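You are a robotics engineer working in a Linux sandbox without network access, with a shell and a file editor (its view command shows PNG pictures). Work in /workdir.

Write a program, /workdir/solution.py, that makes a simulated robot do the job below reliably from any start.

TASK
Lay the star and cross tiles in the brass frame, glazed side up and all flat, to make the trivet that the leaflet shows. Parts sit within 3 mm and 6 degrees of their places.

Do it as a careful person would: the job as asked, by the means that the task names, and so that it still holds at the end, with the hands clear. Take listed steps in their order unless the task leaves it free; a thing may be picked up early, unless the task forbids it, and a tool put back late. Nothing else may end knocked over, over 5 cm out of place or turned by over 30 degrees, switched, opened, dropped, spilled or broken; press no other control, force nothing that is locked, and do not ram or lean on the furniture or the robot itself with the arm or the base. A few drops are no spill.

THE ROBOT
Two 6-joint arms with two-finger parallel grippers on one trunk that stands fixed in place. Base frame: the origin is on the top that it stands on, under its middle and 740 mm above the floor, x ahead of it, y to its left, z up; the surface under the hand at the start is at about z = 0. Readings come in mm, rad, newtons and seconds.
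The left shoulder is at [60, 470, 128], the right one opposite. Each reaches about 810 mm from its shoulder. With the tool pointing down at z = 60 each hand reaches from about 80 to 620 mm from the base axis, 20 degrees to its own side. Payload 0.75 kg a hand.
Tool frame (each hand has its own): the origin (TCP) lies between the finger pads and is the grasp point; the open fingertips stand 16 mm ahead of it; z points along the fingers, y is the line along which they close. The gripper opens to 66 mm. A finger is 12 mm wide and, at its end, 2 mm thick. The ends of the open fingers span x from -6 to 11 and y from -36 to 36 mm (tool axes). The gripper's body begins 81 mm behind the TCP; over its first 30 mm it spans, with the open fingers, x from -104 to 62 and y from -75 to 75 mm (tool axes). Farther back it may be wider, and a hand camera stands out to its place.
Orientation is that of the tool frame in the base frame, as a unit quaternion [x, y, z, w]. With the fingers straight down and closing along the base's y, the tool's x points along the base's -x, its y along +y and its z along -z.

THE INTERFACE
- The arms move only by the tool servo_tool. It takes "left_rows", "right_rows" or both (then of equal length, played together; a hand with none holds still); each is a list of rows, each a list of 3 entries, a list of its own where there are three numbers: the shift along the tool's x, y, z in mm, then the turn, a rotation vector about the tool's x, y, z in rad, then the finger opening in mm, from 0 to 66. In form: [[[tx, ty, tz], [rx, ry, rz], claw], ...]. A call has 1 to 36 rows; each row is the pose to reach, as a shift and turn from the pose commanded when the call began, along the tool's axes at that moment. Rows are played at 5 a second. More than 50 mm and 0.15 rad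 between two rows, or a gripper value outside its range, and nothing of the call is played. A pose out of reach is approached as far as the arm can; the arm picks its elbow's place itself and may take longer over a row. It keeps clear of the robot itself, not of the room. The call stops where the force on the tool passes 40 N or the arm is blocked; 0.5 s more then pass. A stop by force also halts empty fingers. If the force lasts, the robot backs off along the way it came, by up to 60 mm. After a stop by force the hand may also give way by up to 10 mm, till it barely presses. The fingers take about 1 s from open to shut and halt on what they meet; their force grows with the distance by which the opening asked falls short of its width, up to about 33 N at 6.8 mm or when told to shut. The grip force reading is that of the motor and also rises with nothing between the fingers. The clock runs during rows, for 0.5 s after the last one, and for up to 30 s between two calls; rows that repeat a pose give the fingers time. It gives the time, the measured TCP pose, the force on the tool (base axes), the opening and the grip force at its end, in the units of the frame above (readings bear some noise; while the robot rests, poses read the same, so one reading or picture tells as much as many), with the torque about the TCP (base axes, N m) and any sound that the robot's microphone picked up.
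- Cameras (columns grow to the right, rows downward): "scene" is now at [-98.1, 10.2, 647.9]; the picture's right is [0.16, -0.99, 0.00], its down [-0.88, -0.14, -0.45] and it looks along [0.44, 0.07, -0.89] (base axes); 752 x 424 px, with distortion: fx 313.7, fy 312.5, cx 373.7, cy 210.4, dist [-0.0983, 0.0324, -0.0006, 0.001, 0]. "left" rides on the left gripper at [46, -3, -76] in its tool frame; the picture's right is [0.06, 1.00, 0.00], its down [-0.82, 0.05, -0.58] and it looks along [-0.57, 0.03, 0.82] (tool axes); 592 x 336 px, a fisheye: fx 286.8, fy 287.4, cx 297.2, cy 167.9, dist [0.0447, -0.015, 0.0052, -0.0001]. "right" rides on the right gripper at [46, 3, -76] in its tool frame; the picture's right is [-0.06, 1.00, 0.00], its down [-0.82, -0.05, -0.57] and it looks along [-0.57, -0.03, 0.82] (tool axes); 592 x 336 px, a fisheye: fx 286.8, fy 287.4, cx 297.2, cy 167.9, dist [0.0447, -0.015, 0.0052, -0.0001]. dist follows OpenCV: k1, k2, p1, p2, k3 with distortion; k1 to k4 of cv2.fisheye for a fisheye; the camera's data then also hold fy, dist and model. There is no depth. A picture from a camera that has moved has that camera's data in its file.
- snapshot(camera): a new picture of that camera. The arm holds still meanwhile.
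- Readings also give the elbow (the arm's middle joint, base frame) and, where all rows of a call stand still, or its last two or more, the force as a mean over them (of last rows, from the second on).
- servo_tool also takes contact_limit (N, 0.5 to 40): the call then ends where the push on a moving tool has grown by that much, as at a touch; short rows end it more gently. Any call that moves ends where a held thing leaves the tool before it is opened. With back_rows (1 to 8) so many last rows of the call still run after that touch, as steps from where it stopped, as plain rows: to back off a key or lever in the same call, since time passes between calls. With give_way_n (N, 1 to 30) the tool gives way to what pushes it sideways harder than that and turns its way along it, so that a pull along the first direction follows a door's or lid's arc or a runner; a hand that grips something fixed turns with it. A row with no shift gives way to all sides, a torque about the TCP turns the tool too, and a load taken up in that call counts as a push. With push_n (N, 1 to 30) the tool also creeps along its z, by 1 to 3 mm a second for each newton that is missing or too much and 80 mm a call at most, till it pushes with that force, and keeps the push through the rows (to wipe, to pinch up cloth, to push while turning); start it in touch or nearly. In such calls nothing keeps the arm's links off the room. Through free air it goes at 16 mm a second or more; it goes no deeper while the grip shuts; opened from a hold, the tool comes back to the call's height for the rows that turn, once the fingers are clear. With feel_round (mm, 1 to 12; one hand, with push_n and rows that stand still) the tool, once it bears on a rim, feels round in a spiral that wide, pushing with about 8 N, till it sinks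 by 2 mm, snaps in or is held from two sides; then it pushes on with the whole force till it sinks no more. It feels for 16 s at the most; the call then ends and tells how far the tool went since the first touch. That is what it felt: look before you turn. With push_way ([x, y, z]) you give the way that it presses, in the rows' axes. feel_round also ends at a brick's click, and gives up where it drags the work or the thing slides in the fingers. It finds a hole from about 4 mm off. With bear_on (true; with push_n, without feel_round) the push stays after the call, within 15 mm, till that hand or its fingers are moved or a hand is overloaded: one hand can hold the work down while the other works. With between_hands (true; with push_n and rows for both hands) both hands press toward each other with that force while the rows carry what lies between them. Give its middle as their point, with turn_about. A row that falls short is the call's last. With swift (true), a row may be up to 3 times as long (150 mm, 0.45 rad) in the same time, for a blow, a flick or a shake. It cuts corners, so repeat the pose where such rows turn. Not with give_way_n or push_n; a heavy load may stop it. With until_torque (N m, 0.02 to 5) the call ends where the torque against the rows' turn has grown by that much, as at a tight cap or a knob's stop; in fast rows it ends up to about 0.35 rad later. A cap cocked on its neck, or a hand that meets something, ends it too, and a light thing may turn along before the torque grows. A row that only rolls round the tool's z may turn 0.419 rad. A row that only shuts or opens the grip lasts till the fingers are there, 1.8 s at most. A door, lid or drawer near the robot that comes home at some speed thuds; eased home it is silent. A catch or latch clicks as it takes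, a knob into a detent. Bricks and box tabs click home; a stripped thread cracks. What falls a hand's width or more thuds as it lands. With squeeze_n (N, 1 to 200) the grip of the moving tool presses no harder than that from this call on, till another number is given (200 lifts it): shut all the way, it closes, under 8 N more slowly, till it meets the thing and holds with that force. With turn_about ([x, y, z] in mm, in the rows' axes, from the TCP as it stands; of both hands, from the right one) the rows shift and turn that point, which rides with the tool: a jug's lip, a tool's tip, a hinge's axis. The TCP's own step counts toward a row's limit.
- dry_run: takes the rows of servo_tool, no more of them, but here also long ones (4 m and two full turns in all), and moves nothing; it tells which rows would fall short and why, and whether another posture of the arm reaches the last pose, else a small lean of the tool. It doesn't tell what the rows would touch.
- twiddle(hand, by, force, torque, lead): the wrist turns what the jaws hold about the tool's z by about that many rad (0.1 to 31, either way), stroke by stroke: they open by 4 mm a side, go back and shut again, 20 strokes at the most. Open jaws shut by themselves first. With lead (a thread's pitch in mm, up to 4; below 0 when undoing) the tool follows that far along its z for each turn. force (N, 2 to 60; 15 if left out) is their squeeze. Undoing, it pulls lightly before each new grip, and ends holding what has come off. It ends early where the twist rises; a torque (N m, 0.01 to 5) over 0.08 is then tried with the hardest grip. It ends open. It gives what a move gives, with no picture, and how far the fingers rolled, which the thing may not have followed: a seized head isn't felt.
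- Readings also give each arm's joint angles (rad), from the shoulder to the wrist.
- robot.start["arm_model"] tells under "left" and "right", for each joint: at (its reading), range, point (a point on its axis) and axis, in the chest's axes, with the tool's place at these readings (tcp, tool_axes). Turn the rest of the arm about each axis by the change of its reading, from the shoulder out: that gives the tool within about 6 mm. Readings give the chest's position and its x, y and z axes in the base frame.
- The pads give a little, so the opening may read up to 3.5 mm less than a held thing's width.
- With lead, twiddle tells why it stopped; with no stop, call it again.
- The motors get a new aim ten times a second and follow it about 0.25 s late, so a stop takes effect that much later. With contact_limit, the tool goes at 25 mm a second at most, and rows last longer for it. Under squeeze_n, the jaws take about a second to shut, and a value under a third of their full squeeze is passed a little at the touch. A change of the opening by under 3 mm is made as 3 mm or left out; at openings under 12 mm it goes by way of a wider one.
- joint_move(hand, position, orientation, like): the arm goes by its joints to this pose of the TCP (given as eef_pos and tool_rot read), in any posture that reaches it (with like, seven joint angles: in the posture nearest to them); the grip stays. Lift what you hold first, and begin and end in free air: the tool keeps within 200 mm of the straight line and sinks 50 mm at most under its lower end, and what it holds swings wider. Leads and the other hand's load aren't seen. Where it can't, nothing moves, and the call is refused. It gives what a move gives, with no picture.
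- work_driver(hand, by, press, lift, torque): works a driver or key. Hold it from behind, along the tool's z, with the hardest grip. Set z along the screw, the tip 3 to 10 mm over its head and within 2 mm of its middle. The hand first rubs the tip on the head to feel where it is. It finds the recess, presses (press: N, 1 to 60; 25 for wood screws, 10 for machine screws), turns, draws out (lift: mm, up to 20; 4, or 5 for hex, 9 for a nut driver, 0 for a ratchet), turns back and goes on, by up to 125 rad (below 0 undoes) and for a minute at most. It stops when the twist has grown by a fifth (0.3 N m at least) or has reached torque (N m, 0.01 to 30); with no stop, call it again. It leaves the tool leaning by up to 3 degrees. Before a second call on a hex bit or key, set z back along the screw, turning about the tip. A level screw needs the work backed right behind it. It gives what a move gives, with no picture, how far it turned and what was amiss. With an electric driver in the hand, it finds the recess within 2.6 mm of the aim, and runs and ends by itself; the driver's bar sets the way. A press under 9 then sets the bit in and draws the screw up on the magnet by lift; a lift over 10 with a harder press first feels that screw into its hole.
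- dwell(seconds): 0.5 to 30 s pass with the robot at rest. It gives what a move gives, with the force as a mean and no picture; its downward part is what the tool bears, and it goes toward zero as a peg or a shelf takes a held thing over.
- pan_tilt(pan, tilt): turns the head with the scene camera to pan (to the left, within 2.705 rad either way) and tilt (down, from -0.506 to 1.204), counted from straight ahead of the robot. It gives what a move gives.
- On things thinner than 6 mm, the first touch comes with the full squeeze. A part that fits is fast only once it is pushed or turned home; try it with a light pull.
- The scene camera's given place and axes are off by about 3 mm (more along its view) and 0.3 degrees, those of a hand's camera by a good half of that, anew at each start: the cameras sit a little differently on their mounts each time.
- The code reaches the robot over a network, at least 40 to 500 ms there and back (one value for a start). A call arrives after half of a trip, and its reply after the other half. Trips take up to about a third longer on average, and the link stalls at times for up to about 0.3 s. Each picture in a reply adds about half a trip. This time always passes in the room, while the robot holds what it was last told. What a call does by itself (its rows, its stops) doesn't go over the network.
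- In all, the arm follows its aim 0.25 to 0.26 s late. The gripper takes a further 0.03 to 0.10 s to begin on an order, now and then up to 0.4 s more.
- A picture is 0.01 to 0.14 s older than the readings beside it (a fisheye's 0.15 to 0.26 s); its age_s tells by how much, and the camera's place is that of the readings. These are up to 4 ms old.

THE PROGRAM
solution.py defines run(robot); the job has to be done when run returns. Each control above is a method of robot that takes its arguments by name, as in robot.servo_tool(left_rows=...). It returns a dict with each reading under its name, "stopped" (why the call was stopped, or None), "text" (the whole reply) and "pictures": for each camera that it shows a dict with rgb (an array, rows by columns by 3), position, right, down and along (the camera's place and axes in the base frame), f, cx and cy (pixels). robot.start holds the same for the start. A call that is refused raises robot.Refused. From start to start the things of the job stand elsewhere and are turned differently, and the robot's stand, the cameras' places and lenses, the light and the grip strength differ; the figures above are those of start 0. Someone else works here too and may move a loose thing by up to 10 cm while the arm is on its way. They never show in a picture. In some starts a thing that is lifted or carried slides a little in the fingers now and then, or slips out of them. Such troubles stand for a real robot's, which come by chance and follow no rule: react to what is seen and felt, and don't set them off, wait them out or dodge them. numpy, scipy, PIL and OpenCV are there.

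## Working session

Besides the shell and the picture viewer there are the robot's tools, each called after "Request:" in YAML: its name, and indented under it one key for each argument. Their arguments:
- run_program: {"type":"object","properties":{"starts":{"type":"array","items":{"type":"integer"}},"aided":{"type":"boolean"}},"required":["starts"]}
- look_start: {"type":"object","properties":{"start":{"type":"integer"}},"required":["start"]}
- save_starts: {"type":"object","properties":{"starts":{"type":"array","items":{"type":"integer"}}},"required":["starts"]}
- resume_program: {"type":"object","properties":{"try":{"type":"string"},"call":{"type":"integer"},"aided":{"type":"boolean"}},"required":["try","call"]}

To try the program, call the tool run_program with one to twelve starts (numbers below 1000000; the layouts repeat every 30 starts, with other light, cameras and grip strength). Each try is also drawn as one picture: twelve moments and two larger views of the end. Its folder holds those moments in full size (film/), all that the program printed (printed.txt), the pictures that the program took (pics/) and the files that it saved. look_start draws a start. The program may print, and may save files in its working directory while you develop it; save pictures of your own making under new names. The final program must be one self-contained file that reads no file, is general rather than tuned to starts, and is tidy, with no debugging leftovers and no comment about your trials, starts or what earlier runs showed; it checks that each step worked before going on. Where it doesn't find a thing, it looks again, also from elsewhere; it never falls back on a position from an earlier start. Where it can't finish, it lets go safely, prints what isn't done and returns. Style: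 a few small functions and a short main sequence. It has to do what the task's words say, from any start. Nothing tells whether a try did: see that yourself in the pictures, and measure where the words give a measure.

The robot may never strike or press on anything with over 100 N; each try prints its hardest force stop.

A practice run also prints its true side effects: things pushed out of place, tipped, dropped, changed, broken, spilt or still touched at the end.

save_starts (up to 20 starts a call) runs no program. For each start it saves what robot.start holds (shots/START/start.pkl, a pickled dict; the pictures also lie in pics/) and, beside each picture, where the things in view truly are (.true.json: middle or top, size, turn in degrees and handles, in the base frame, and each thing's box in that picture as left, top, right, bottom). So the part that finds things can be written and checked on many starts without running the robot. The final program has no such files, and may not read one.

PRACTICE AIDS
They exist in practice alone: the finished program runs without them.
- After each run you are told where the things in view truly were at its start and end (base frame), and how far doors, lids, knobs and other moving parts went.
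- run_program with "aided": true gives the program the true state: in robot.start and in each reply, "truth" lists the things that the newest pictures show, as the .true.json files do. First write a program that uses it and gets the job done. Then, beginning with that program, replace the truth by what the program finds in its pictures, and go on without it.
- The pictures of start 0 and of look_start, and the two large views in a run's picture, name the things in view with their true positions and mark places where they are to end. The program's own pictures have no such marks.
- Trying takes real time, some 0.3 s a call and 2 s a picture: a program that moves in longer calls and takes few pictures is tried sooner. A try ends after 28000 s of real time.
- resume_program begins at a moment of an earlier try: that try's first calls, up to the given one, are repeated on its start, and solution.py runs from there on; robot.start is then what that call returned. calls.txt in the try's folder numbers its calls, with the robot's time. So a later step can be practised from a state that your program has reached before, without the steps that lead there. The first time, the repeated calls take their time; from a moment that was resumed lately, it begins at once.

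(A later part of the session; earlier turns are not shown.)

```bash
cd /workdir; awk '$1>=647 && $1<=770' runs/014_start6/trace.txt | cut -c1-150 | grep -v "reloc edge share" | head -70; echo; awk '$1>=933 && $1<=985' runs/014_start13/trace.txt | cut -c1-150 | grep -v "reloc edge share" | head -28
```

```text
 647 c290 p117   glide r 57 to [ 330.2 -420.8   75. ] err [0.4 0.2 0.7] [ 0.1 -0.2 -0.1] F [-0.1 -0.2 -2.7]
 647 c291 p118 LAY 5 held off [0.  0.7 0.5] [ 0.8 -0.7  0.2]
 653 c292 p118   glide r 372 to [314.7 -47.9  75. ] err [ 0.5  0.5 -0.4] [-0.2  0.  -0.1] F [-3.6 -5.5 -1.1]
 653 c293 p119   reloc frame share 0.87 len 947 moved [-0.7  0.   3.9] [ 0.2  0.7 -0. ] 0.6s
 657 c294 p119   glide r 27 to [315.7 -45.9  48.1] err [-1.   0.4  0.6] [ 0.1 -0.  -0. ] F [-0.1 -1.8  0.5]
 657 c295 p120   reloc frame share 0.54 len 491 moved [-5.4  0.3  0.7] [ 0.7  0.3 -0.5] 0.2s
 660 c296 p120   glide r 15 to [309.7 -47.4  34.3] err [ 0.5 -0.3 -1.5] [-0.1 -0.  -0.1] F [2.  1.7 0.5]
 660 c297 p121   reloc frame share 0.72 len 356 moved [-1.1  0.7 -0.4] [-0.8 -0.2  0.5] 0.2s
 660 c297 p121   miss [ 2.6 15.1] release 0.5
 663 c298 p121   glide r 16 to [307.9 -46.3  48.3] err [0.3 0.4 1.5] [ 0.1 -0.3  0.2] F [-1.4  0.3 -2.1]
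 663 c299 p122   reloc frame share 0.63 len 520 moved [-1.7 -1.1  0.3] [ 1.   0.  -0.4] 0.2s
 666 c300 p122   glide r 15 to [306.7 -47.9  34.7] err [-0.3 -0.4 -0.2] [-0.   0.1 -0.1] F [0.7 0.1 1.9]
 666 c301 p123   reloc frame share 0.69 len 396 moved [-2.8  1.  -0.4] [-0.9 -0.2  0.4] 0.2s
 666 c301 p123   miss [ 3.5 16.9] release 0.5
 669 c302 p123   glide r 14 to [303.5 -46.3  48.2] err [ 1.4 -0.8  0.2] [ 0.1  0.2 -0. ] F [ 0.4 -0.4 -3. ]
 669 c303 p124   reloc frame share 0.77 len 415 moved [-2.5 -0.5  0.1] [-0.2 -0.1  0.1] 0.2s
 672 c304 p124   glide r 14 to [301.2 -46.2  34.6] err [-1.  -0.1 -1.8] [-0.2 -0.4  0. ] F [-0.8 -1.5  0. ]
 672 c305 p125   reloc frame share 0.69 len 400 moved [-4.5  0.3  0.3] [ 0.   0.  -0.1] 0.2s
 672 c305 p125   miss [ 3.8 14.9] release 0.5
 675 c306 p125   glide r 16 to [296.4 -46.5  48.4] err [-0.8  1.7  2.2] [0.3 0.2 0.1] F [ 2.9  5.4 -0.6]
 675 c307 p126   reloc frame share 0.59 len 504 moved [ 2.9 -1.6 -0.4] [ 2.1  0.  -0.2] 0.2s
 678 c308 p126   glide r 17 to [299.8 -49.1  34.5] err [-0.  -0.8  0.5] [-0.3 -0.2  0. ] F [ 2.2  4.6 -1.5]
 678 c309 p127   reloc frame share 0.71 len 365 moved [ 1.4  1.6 -0.4] [-2.1  0.   0.2] 0.2s
 678 c309 p127   miss [ 3.7 17.5] release 0.5
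 680 c310 p127   glide r 14 to [300.7 -46.3  48. ] err [ 1.6 -0.7 -0.3] [ 0.1  0.  -0.2] F [-3.  -4.9 -0.6]
 680 c311 p128   reloc frame share 0.53 len 540 moved [4.9 3.1 0.3] [-4.4 -0.1  0.1] 0.2s
 684 c312 p128   glide r 16 to [305.9 -40.   35. ] err [ 0.9 -0.1  0.3] [ 0.  -0.1 -0. ] F [-3.1 -5.9 -0.1]
 684 c313 p129   reloc frame share 0.74 len 483 moved [-4.4 -3.   0.9] [ 4.4  0.  -0.1] 0.2s
 684 c313 p129   miss [ 8.3 17.3] release 0.5
 686 c314 p129   glide r 16 to [301.3 -46.3  48.5] err [-0.2  1.4  0.8] [0.  0.1 0.3] F [ 3.4  4.7 -0.4]
 686 c315 p130   reloc frame share 0.62 len 519 moved [ 5.6 -1.6 -0.9] [ 1.6  0.1 -0.3] 0.2s
 689 c316 p130   glide r 17 to [307.3 -48.8  34.5] err [-0.4 -1.7 -4.5] [-0.4  0.1 -0.2] F [0.7 0.5 1.4]
 689 c317 p131   reloc frame share 0.71 len 431 moved [-5.9  1.8  0.1] [-1.6 -0.   0.2] 0.2s
 689 c317 p131   miss [ 7.2 12.6] release 0.5
 692 c318 p131   glide r 19 to [301.  -46.3  47.9] err [0.8 0.9 1.9] [ 0.3  0.1 -0.2] F [ 0.9  1.  -3.3]
 692 c319 p132   reloc frame share 0.55 len 497 moved [-2.4  2.5  0.2] [-4.5 -0.1  0.1] 0.2s
 695 c320 p132   glide r 17 to [298.9 -40.   34.7] err [-0.9 -0.4 -3.2] [-0.1  0.1  0.2] F [-1.4 -5.4 -0.6]
 695 c321 p133   reloc frame share 0.71 len 476 moved [-4.  -3.1  0.5] [ 4.7 -0.1 -0.3] 0.2s
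 695 c321 p133   miss [ 7.6 13.6] release 0.5
 695 c321 p133 SETBACK the hand doesn't come to rest where it should
 698 c322 p133   glide l 0 to [292.1 469.5 275.3] err [0.6 1.  0.6] [0.  0.1 0.2] F [ 0.5  0.6 -0.5]
 699 c323 p133   grip 66.0 gap 65.9 force 0.0
 700 c324 p133   grip 0 gap 17.4 force 24.0
 703 c325 p133   glide r 43 to [298.3 -37.7  75. ] err [0.2 0.  0.3] [ 0.1 -0.  -0.1] F [ 0.1 -0.2 -2.7]
 705 c326 p133   glide r 2 to [297.9 -39.7  75. ] err [-0.6  0.3 -0.2] [0.1 0.  0.2] F [3.3 6.9 0.4]
 706 c328 p134   free spot 8.6 0.3s
 706 c328 p134 SET DOWN [ 124.  -140.     8.5] lean 0 tile tilt 0
 714 c329 p134   glide r 202 to [ 124. -140.   75.] err [0.  0.7 0.9] [ 0.3  0.2 -0.1] F [1.8 3.8 0.1]
 717 c331 p135   glide r 52 to [ 124.  -140.    23.7] err [-0.4  1.5  1.1] [-0.  -0.2 -0.1] F [-0.1  0.8  0.5]
 720 c332 p135   glide r 23 to [ 124.  -140.     1.7] err [-0.6  1.4  5.8] [ 0.5 -0.1 -0.2] F [-0.9 -4.3 19.1]
 723 c334 p135   grip 33.4 gap 33.3 force 0.0
 726 c335 p135   glide r 25 to [ 123.1 -138.5   32.5] err [0.4 1.8 1.2] [ 0.2 -0.1 -0. ] F [ 0.4  0.7 -1.4]
 728 c336 p135   grip 66.0 gap 65.9 force 0.0
 731 c337 p135   glide r 40 to [ 124.  -136.4   75. ] err [0.2 1.  1.1] [0.  0.2 0.1] F [ 0.5  0.9 -2.1]
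 733 c338 p135   glide r 1 to [ 124.  -136.2   75. ] err [0.4 0.7 1.3] [ 0.2 -0.  -0. ] F [0.4 4.  1. ]
 734 c339 p135   grip 66.0 gap 65.9 force 0.0
 740 c340 p135   glide r 428 to [ 296.6 -470.   274. ] err [-2.3  0.   4.4] [-0.2 -0.8 -0.1] F [-2.2  1.3 -2. ]
 741 c342 p136 SURVEY frame [264. -32.   9.] h1.0 t0.0 leaflet [485.2 -53.    0. ] h-2.1 t0.0 loose 6 2.4s
 749 c343 p136   glide r 423 to [ 123.4 -142.5   80. ] err [-0.6 -3.4 -4. ] [-0.7  0.2 -0.2] F [-0.7 -3.1  0.4]
 749 c344 p137   recog 1 [ 124.5 -136.6   10. ] ('edge', array([ 123.2, -140.2,    5.8]), 3) share 0.75 0.1s
 749 c344 p137 CHECK 1
 754 c345 p137   glide r 200 to [312.3 -84.5  76. ] err [-0.1  1.2 -0.6] [ 0.1 -0.1  0.3] F [-2.7 -2.9 -0.6]
 754 c346 p138   reloc frame share 0.10 len 743 moved [-4.1 -4.7 -3.4] [ -1.8 -10.   -3.1] 0.8s
 754 c346 p138 SETBACK the frame isn't where it was
 757 c347 p138   glide l 0 to [292.7 470.5 275.9] err [ 0.1  0.3 -0.3] [0. 0. 0.] F [ 0.5 -0.1  0.7]
 758 c348 p138   grip 66.0 gap 65.9 force 0.0
 760 c349 p138   glide r 0 to [312.3 -83.3  75.4] err [0.4 0.4 0.5] [ 0.2 -0.   0. ] F [-1.8 -2.5 -0.5]
 761 c350 p138   grip 66.0 gap 65.9 force 0.2
 767 c351 p138   glide r 438 to [ 296.6 -470.   274. ] err [-4.   1.7 -3.5] [ 0.2  0.3 -0.1] F [-0.4  1.  -2.4]
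 768 c353 p139 SURVEY frame [264. -32.   9.] h1.0 t0.0 leaflet [485.1 -53.2   0. ] h-2.2 t0.0 loose 7 2.7s

 933 c415 p159   glide l 62 to [417.  214.8  75. ] err [ 0.4 -0.  -0. ] [ 0.2 -0.2 -0. ] F [ 1.8 -0.7 -1.8]
 933 c416 p160 LAY 6 held off [-0.1  0.6  1.9] [ 0.3  0.2 -0.2]
 937 c417 p160   glide l 104 to [317.4 210.  105. ] err [ 0.6 -0.1  0.2] [-0.3 -0.3  0. ] F [ 3.3 -2.6 -0.3]
 943 c418 p160   glide l 197 to [269.6  24.8  75. ] err [ 0.6 -1.5 -0. ] [-0.1 -0.   0.2] F [-2.   4.5 -1.3]
 943 c419 p161   reloc frame share 0.70 len 1405 moved [ 0.3 -2.2 -0.3] [0.  0.2 0. ] 0.8s
 947 c420 p161   glide l 27 to [271.3  22.7  48.4] err [-0.1 -0.4  1.2] [-0.2 -0.1 -0.1] F [ 0.5 -0.7  1.1]
 947 c421 p162   reloc frame share 0.53 len 1871 moved [ 0.4 -0.2  0.2] [ 0.  -0.1 -0. ] 0.3s
 950 c422 p162   glide l 15 to [271.   22.4  34.7] err [-0.7  1.3 -0.2] [-0.   0.1 -0.1] F [0.6 0.  1.4]
 950 c423 p163   reloc frame share 0.46 len 2268 moved [0.7 2.1 0.7] [-0.6  0.2  0. ] 0.3s
 950 c423 p163   miss [ 1.4 16.4] release 0.5
 953 c424 p163   glide l 14 to [271.4  24.6  48.6] err [-0.3 -1.5 -0.1] [ 0.3  0.1 -0.2] F [ 0.1 -0.7 -3.7]
 953 c425 p164   reloc frame share 0.53 len 1910 moved [-0.8 -2.1 -0.8] [ 0.7 -0.  -0. ] 0.3s
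 956 c426 p164   glide l 14 to [271.   22.4  34.7] err [ 0.6 -0.6 -1.6] [-0.1  0.1  0.1] F [ 0.5 -0.6  1. ]
 956 c427 p165   reloc frame share 0.51 len 2166 moved [0.9 2.  0.8] [-0.6 -0.   0.1] 0.4s
 956 c427 p165   miss [ 2.8 14.8] release 0.5
 959 c428 p165   glide l 16 to [271.4  24.6  48.7] err [-0.  -1.2 -0.4] [ 0.1 -0.3 -0.1] F [ 0.5 -1.2 -2.7]
 959 c429 p166   reloc frame share 0.51 len 1926 moved [-0.7 -1.8 -0.8] [ 0.6 -0.1 -0. ] 0.3s
 962 c430 p166   glide l 14 to [271.   22.6  34.7] err [-1.1 -0.3 -0.4] [-0.2  0.1 -0.5] F [-0.5  0.5  0.9]
 962 c431 p167   reloc frame share 0.53 len 2152 moved [0.6 1.9 0.8] [-0.7  0.1  0. ] 0.3s
 962 c431 p167   miss [ 2.8 16.1] release 0.5
 965 c432 p167   glide l 15 to [271.3  24.7  48.7] err [-0.5 -0.5 -0.4] [ 0.  -0.  -0.2] F [-0.4  0.2 -3.4]
 965 c433 p168   reloc frame share 0.56 len 1898 moved [-0.3  0.  -0.1] [-0.1 -0.   0.1] 0.4s
 968 c434 p168   glide l 14 to [271.3  25.1  34.6] err [-0.4 -0.4 -1.3] [0.1 0.  0.1] F [-0.1  0.3  1. ]
 968 c435 p169   reloc frame share 0.45 len 2135 moved [-0.1 -2.1 -0.8] [ 0.9 -0.2 -0.1] 0.3s
 968 c435 p169   miss [ 2.5 15.5] release 0.5
 972 c436 p169   glide l 15 to [270.8  22.3  48.3] err [ 0.7 -0.2 -0.7] [-0.1 -0.2 -0.1] F [ 0.6 -0.3 -2.5]
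 972 c437 p170   reloc frame share 0.52 len 1918 moved [ 0.1 -0.1  0.3] [-0.2  0.1 -0.1] 0.3s
 974 c438 p170   glide l 13 to [271.3  22.4  34.7] err [-1.4  0.  -1.6] [ 0.3 -0.  -0. ] F [-1.2  0.3  1.8]
```

```bash
cd /workdir && wc -l src/* && ls runs | tail -30
```

```text
   90 src/a_geom.py
  207 src/b_shapes.py
  150 src/c_view.py
   79 src/d_find.py
  112 src/d_table.py
  131 src/e_arm.py
  239 src/f_plan.py
  435 src/g_job.py
 1443 total
007_start7
007_start8
008_start0
008_start23
008_start34
009_start23
010_start23
010_start41
011_start0
011_start23
011_start4
012_start1
012_start22
012_start23
012_start26
012_start3
012_start4
013_start26
014_start11
014_start13
014_start15
014_start19
014_start2
014_start22
014_start26
014_start29
014_start4
014_start6
014_start7
014_start8
```

```bash
cd /workdir && cat src/a_geom.py src/b_shapes.py
```

```text
import collections
import copy
import functools
import itertools

import cv2
import numpy as np
from scipy.spatial.transform import Rotation
from scipy.stats import siegelslopes

X, Y, Z = np.eye(3)


class Setback(Exception):
    """A step didn't work, so things may not be where they were."""


# ---------------------------------------------------------------- poses (4 x 4, mm)

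def unit(v):
    return v / (np.linalg.norm(v, axis=-1, keepdims=True) + 1e-9)


def pose(position=(0, 0, 0), rotation=None):
    T = np.eye(4)
    T[:3, 3] = position
    if rotation is not None:
        T[:3, :3] = rotation
    return T


def shift(x=0.0, y=0.0, z=0.0):
    return pose((x, y, z))


def turn(axis, degrees):
    c, s = np.cos(np.radians(degrees)), np.sin(np.radians(degrees))
    x, y, z = axis
    skew = np.array([[0, -z, y], [z, 0, -x], [-y, x, 0]])
    return pose(rotation=c * np.eye(3) + s * skew + (1 - c) * np.outer(axis, axis))


def inv(T):
    return pose(-T[:3, :3].T @ T[:3, 3], T[:3, :3].T)


def apply(T, points):
    return points @ T[:3, :3].T + T[:3, 3]


def rotvec(T):
    return cv2.Rodrigues(np.ascontiguousarray(T[:3, :3]))[0].ravel()


def twist(step):
    """The pose for a shift and a rotation vector."""
    return pose(step[:3], cv2.Rodrigues(np.array(step[3:], float))[0])


def untwist(T):
    return np.r_[T[:3, 3], rotvec(T)]


def angle(T):
    return np.degrees(np.arccos(np.clip((np.trace(T[:3, :3]) - 1) / 2, -1, 1)))


def distance(A, B):
    return np.linalg.norm(A[:3, 3] - B[:3, 3])


def tilt(T):
    return np.degrees(np.arccos(np.clip(T[2, 2], -1, 1)))


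def heading(T):
    return np.degrees(np.arctan2(T[1, 0] - T[0, 1], T[0, 0] + T[1, 1]))


def above(T, height):
    return shift(z=height) @ T


def levelling(T):
    """The least turn that makes a pose's z axis upright."""
    return turn(unit(np.cross(T[:3, 2], Z)), tilt(T))


def wrap(degrees, period=360):
    return (degrees + period / 2) % period - period / 2


# ---------------------------------------------------------------- the parts

PITCH = 66.0                    # from one star's middle to the next
LEG = PITCH / 2 * (1 - 0.5 ** 0.5)      # the width of a corner tile's leg, half that of a cross's arm
THICK = 14.0
PAINT = {name: np.array(rgb, float) for name, rgb in dict(
    black=(35, 33, 33), teal=(55, 175, 180), navy=(25, 55, 70), blue=(40, 60, 160),
    white=(225, 220, 210), yellow=(215, 185, 75), rust=(160, 95, 45),
    clay=(190, 170, 140)).items()}
SAMPLE = np.dtype([("point", float, 3), ("along", float, 3), ("inward", float, 3),
                   ("faces", float, (2, 3)), ("hue", float, 3), ("line", bool), ("grazing", float)])


def stroke(a, b, inward, faces, hue=(0, 0, 0), line=False, step=1.5, grazing=0.12):
    """Samples of one straight edge, which shows while one of its faces is seen at more than a grazing angle.

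    hue is the change of colour toward inward, where known; line marks a thin stripe."""
    a, b = np.array(a, float), np.array(b, float)
    count = max(1, round(np.linalg.norm(b - a) / step))
    edge = np.zeros(count, SAMPLE)
    edge["point"] = a + np.outer((np.arange(count) + 0.5) / count, b - a)
    edge["along"] = (b - a) / count
    edge["inward"], edge["faces"], edge["line"], edge["grazing"] = inward, faces, line, grazing
    edge["hue"] = unit(np.array(hue, float))
    return edge


def sides(outline, z):
    """Ends and outward normal of each side of a counter-clockwise outline at height z."""
    points = np.c_[outline, np.full(len(outline), z)]
    return [(a, b, unit(np.cross(b - a, Z))) for a, b in zip(points, np.roll(points, -1, 0))]


def inset(outline, by):
    after = np.array([normal[:2] for _, _, normal in sides(outline, 0)])
    before = np.roll(after, 1, 0)
    return outline - by * (before + after) / (1 + (before * after).sum(1))[:, None]


def spun(points, count):
    return [np.array(points) @ turn(Z, 360 * k / count)[:2, :2].T for k in range(count)]


def square(half):
    return np.vstack(spun([(half, half)], 4))


def dot(x, y, radius):
    return np.vstack(spun([(radius, 0)], max(6, round(4 * radius)))) + (x, y)


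def petal(start, end, half_width):
    along = np.linspace(-1, 1, round((end - start) / 2))
    half = np.c_[(start + end) / 2 + along * (end - start) / 2, -half_width * (1 - along ** 2) ** 0.83]
    return np.vstack([half[:-1], half[:0:-1] * (1, -1)])


class Shape:
    """Anything whose edges can be looked for in a picture."""

    def __init__(self, edges):
        self.edges = edges

    def shown(self, points, eye):
        return np.ones(len(points), bool)


class Tile(Shape):
    """A prism, glazed on its upper part and tapered at its foot, with its origin at half its thickness."""

    def __init__(self, name, pattern, folds, glaze, border, motifs):
        self.name, self.folds = name, folds
        self.outline = inset(pattern, 0.5)
        self.middle = np.r_[(self.outline.min(0) + self.outline.max(0)) / 2, 0]
        top, edges = THICK / 2, []
        walls, feet = sides(self.outline, 0), sides(inset(pattern, 2.0), -top)
        self.corners = np.array([a + top * Z for a, _, _ in walls] + [a - 2 * Z for a, _, _ in walls]
                                + [a for a, _, _ in feet])
        for (a, b, normal), (_, _, before), (c, d, _) in zip(walls, walls[-1:] + walls, feet):
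            edges.append(stroke(c, d, Z, (-Z, unit(normal - 0.28 * Z))))
            edges.append(stroke(a + 6.5 * Z, b + 6.5 * Z, -normal, (Z, normal)))
            edges.append(stroke(a + 1.3 * Z, b + 1.3 * Z, Z, (normal, normal), PAINT[glaze] - PAINT["clay"]))
            if np.cross(before, normal)[2] > 0:
                edges.append(stroke(a - 2 * Z, a + 6.5 * Z, b - a, (before, normal)))
                edges.append(stroke(c, a - 2 * Z, b - a, (before, normal)))
        painted = [stroke(a, b, -normal, (Z, Z), PAINT[border] - PAINT[glaze], line=True, grazing=0.4)
                   for a, b, normal in sides(inset(pattern, 2.6), top)]
        painted += [stroke(a, b, -normal, (Z, Z), PAINT[paint] - PAINT[ground], grazing=0.4)
                    for figures, paint, ground in motifs for figure in figures for a, b, normal in sides(figure, top)]
        super().__init__(np.concatenate(edges + painted))
        self.face = Shape(np.concatenate(painted))
        self.coarse = self.edges[~self.edges["line"]][::3]

    def clearance(self, points):
        """How far points lie outside the prism."""
        side = np.roll(self.outline, -1, 0) - self.outline
        away = points[:, None, :2] - self.outline
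        along = np.clip((away * side).sum(2) / (side * side).sum(1), 0, 1)
        beside = np.linalg.norm(away - along[..., None] * side, axis=2).min(1)
        passes = (away[..., 1] < 0) != (away[..., 1] < side[:, 1])
        inside = (passes & (away[..., 0] < away[..., 1] * side[:, 0] / (side[:, 1] + 1e-9))).sum(1) % 2
        return np.maximum(np.where(inside, -beside, beside), np.abs(points[:, 2]) - THICK / 2)

    def shown(self, points, eye):
        """Which points of the surface the prism itself doesn't hide from the eye."""
        ray = eye - points
        rise = np.where(np.abs(ray[:, 2]) < 1e-6, 1e-6, ray[:, 2])
        leave = (np.sign(rise) * THICK / 2 - points[:, 2]) / rise
        core = self.corners[-len(self.outline):, :2] * 0.99
        side = np.roll(core, -1, 0) - core
        gap = core[None] - points[:, None, :2]
        across = ray[:, :1] * side[:, 1] - ray[:, 1:2] * side[:, 0] + 1e-9
        t = (gap[..., 0] * side[:, 1] - gap[..., 1] * side[:, 0]) / across
        s = (gap[..., 0] * ray[:, 1:2] - gap[..., 1] * ray[:, :1]) / across
        return ~((t > 1e-3) & (t < leave[:, None]) & (s > 0) & (s < 1) & (across < 0)).any(1)


class Piece:
    """A tile at a pose."""

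    def __init__(self, kind, T):
        self.kind, self.pose = kind, T

    def middle(self):
        return apply(self.pose, self.kind.middle)

    def slices(self):
        return [apply(self.pose, np.c_[self.kind.outline, np.full(len(self.kind.outline), z)]) for z in (0, -7, 7)]

    def clearance(self, points):
        return self.kind.clearance(apply(inv(self.pose), points))


def make_tiles(r=PITCH / 2, w=LEG):
    star = np.vstack(spun([(r, 0), (r - w, w)], 8))
    cross = np.vstack(spun([(w, -w), (r - w, -w), (r, 0), (r - w, w)], 4))
    edge = np.array([(-r, 0), (r, 0), (r - w, w), (w, w), (w, r - w), (0, r), (-w, r - w), (-w, w), (w - r, w)])
    corner = np.array([(0, 0), (r, 0), (r - w, w), (w, w), (w, r - w), (0, r)])

    def flower(ground, outer, inner):
        return [(spun(petal(6.55, 24.3, 3.73), 8), outer, ground), (spun(petal(10.3, 20.6, 1.47), 8), inner, outer),
                ([dot(0, 0, 5.7)], outer, ground), ([dot(0, 0, 3.22)], inner, outer),
                (spun(dot(16.12, 6.68, 1.47), 8), inner, ground)]

    edge_motifs = [([spun(petal(7.67, 25.37, 3.66), 4)[1] - (0, w)], "navy", "teal"),
                   ([dot(9.03 * k, 4.87 - w, 1.2) for k in range(-2, 3)], "navy", "teal")]
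    corner_motifs = [([dot(4.9 + 7.08 * i - w, 4.9 + 7.08 * j - w, 1.28) for i, j in
                       ((0, 0), (1, 0), (2, 0), (0, 1), (0, 2))], "yellow", "black")]
    cross_motifs = [(spun(petal(4.67, 25.41, 3.63), 4), "blue", "yellow"), ([dot(0, 0, 2.94)], "white", "yellow")]
    return (Tile("corner", corner - w, 1, "black", "yellow", corner_motifs),
            Tile("edge", edge - (0, w), 1, "teal", "navy", edge_motifs),
            Tile("blue star", star, 8, "blue", "white", flower("blue", "white", "yellow")),
            Tile("white star", star, 8, "white", "rust", flower("white", "rust", "blue")),
            Tile("cross", cross, 4, "yellow", "blue", cross_motifs))


def make_frame():
    """The brass frame, with its origin in the middle of its floor."""
    edges = []
    for k in range(4):
        out, along = turn(Z, 90 * k)[:3, :2].T
        for half, z, inward, face, hue in (
                (66.65, 0, -out, -out, (-0.2, 0.3, 1)), (66.62, RIM - 2.37, Z, -out, (1, 1, 0.7)),
                (67.96, RIM, out, Z, (1, 1, 0.8)), (78.17, RIM, -out, unit(Z + 1.3 * out), (1, 1, 0.8)),
                (80, RIM - 2.04, -out, -out, (1, -0.5, -0.6)), (80, RIM - 2.04, Z, out, (1, 0.8, 0.4)),
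                (80, RIM - 14.24, Z, out, (1, 0, -1))):
            middle = half * out + z * Z
            edges.append(stroke(middle - half * along, middle + half * along, inward, (face, face), hue, step=3))
        for stud in np.arange(-10, 10) * 7.3:
            middle = 73 * out + stud * along + RIM * Z
            for side in (-1, 1):
                at = middle + 1.4 * side * along
                edges.append(stroke(at - 0.7 * out, at + 0.7 * out, along, (Z, Z), (-1, -1, -1), line=True))
    return Shape(np.concatenate(edges))


class Fingers(Shape):
    """The fingers' silhouette at an opening, in the tool frame."""

    def __init__(self, gap):
        edges, self.hulls = [], []
        for side in (-1, 1):
            def at(*points):
                return (np.array(points, float) + (0, gap / 2, 0)) * (1, side, 1)
            front, back, rim, ridge, heel = at((8.31, -0.08, 16), (-1.52, -0.08, 16.1), (8.31, 1.94, 16),
                                               (12.41, 11.3, -5), (-16.47, 4.07, -25))
            for a, b, inward, step in ((front - X, back + X, side * Y, 0.5), (rim + (ridge - rim) / 20, ridge, -X, 1),
                                       (back + (heel - back) / 20, heel, side * Y, 1.5)):
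                edges.append(stroke(a, b, inward, (-Z, -Z), (-1, -1, -1), step=step))
            self.hulls.append(np.vstack([rim, front, back, at((-31, 8, -65), (-5, 45, -65), (20.2, 29.2, -45))]))
            self.hulls.append(at((28, 4.5, -45), (10, 4.5, -45), (-10, 6, -68), (-10, 36, -68), (28, 33, -47)))
        super().__init__(np.concatenate(edges))


def finger_points(gap):
    """Points round the ends of both fingers, those of the very tips first."""
    return np.array([(x, side * (gap / 2 + y), 16 - up) for up in (0, 5, 11, 19, 29) for side in (-1, 1)
                     for x in np.linspace(-1.5 - 0.365 * up, 8.3 + 0.195 * up, 3) for y in (0.1 * up, 1.9 + 0.445 * up)])


FLOOR = 9.0                     # the height of the frame's floor over the table
RIM = 10.2                      # the rim's height over the frame's floor
TIP = np.array([3.4, 0, 16])    # the middle between the fingertips, in the tool frame
FRAME = make_frame()
TILES = CORNER, EDGE, BLUE_STAR, WHITE_STAR, CROSS = make_tiles()
```

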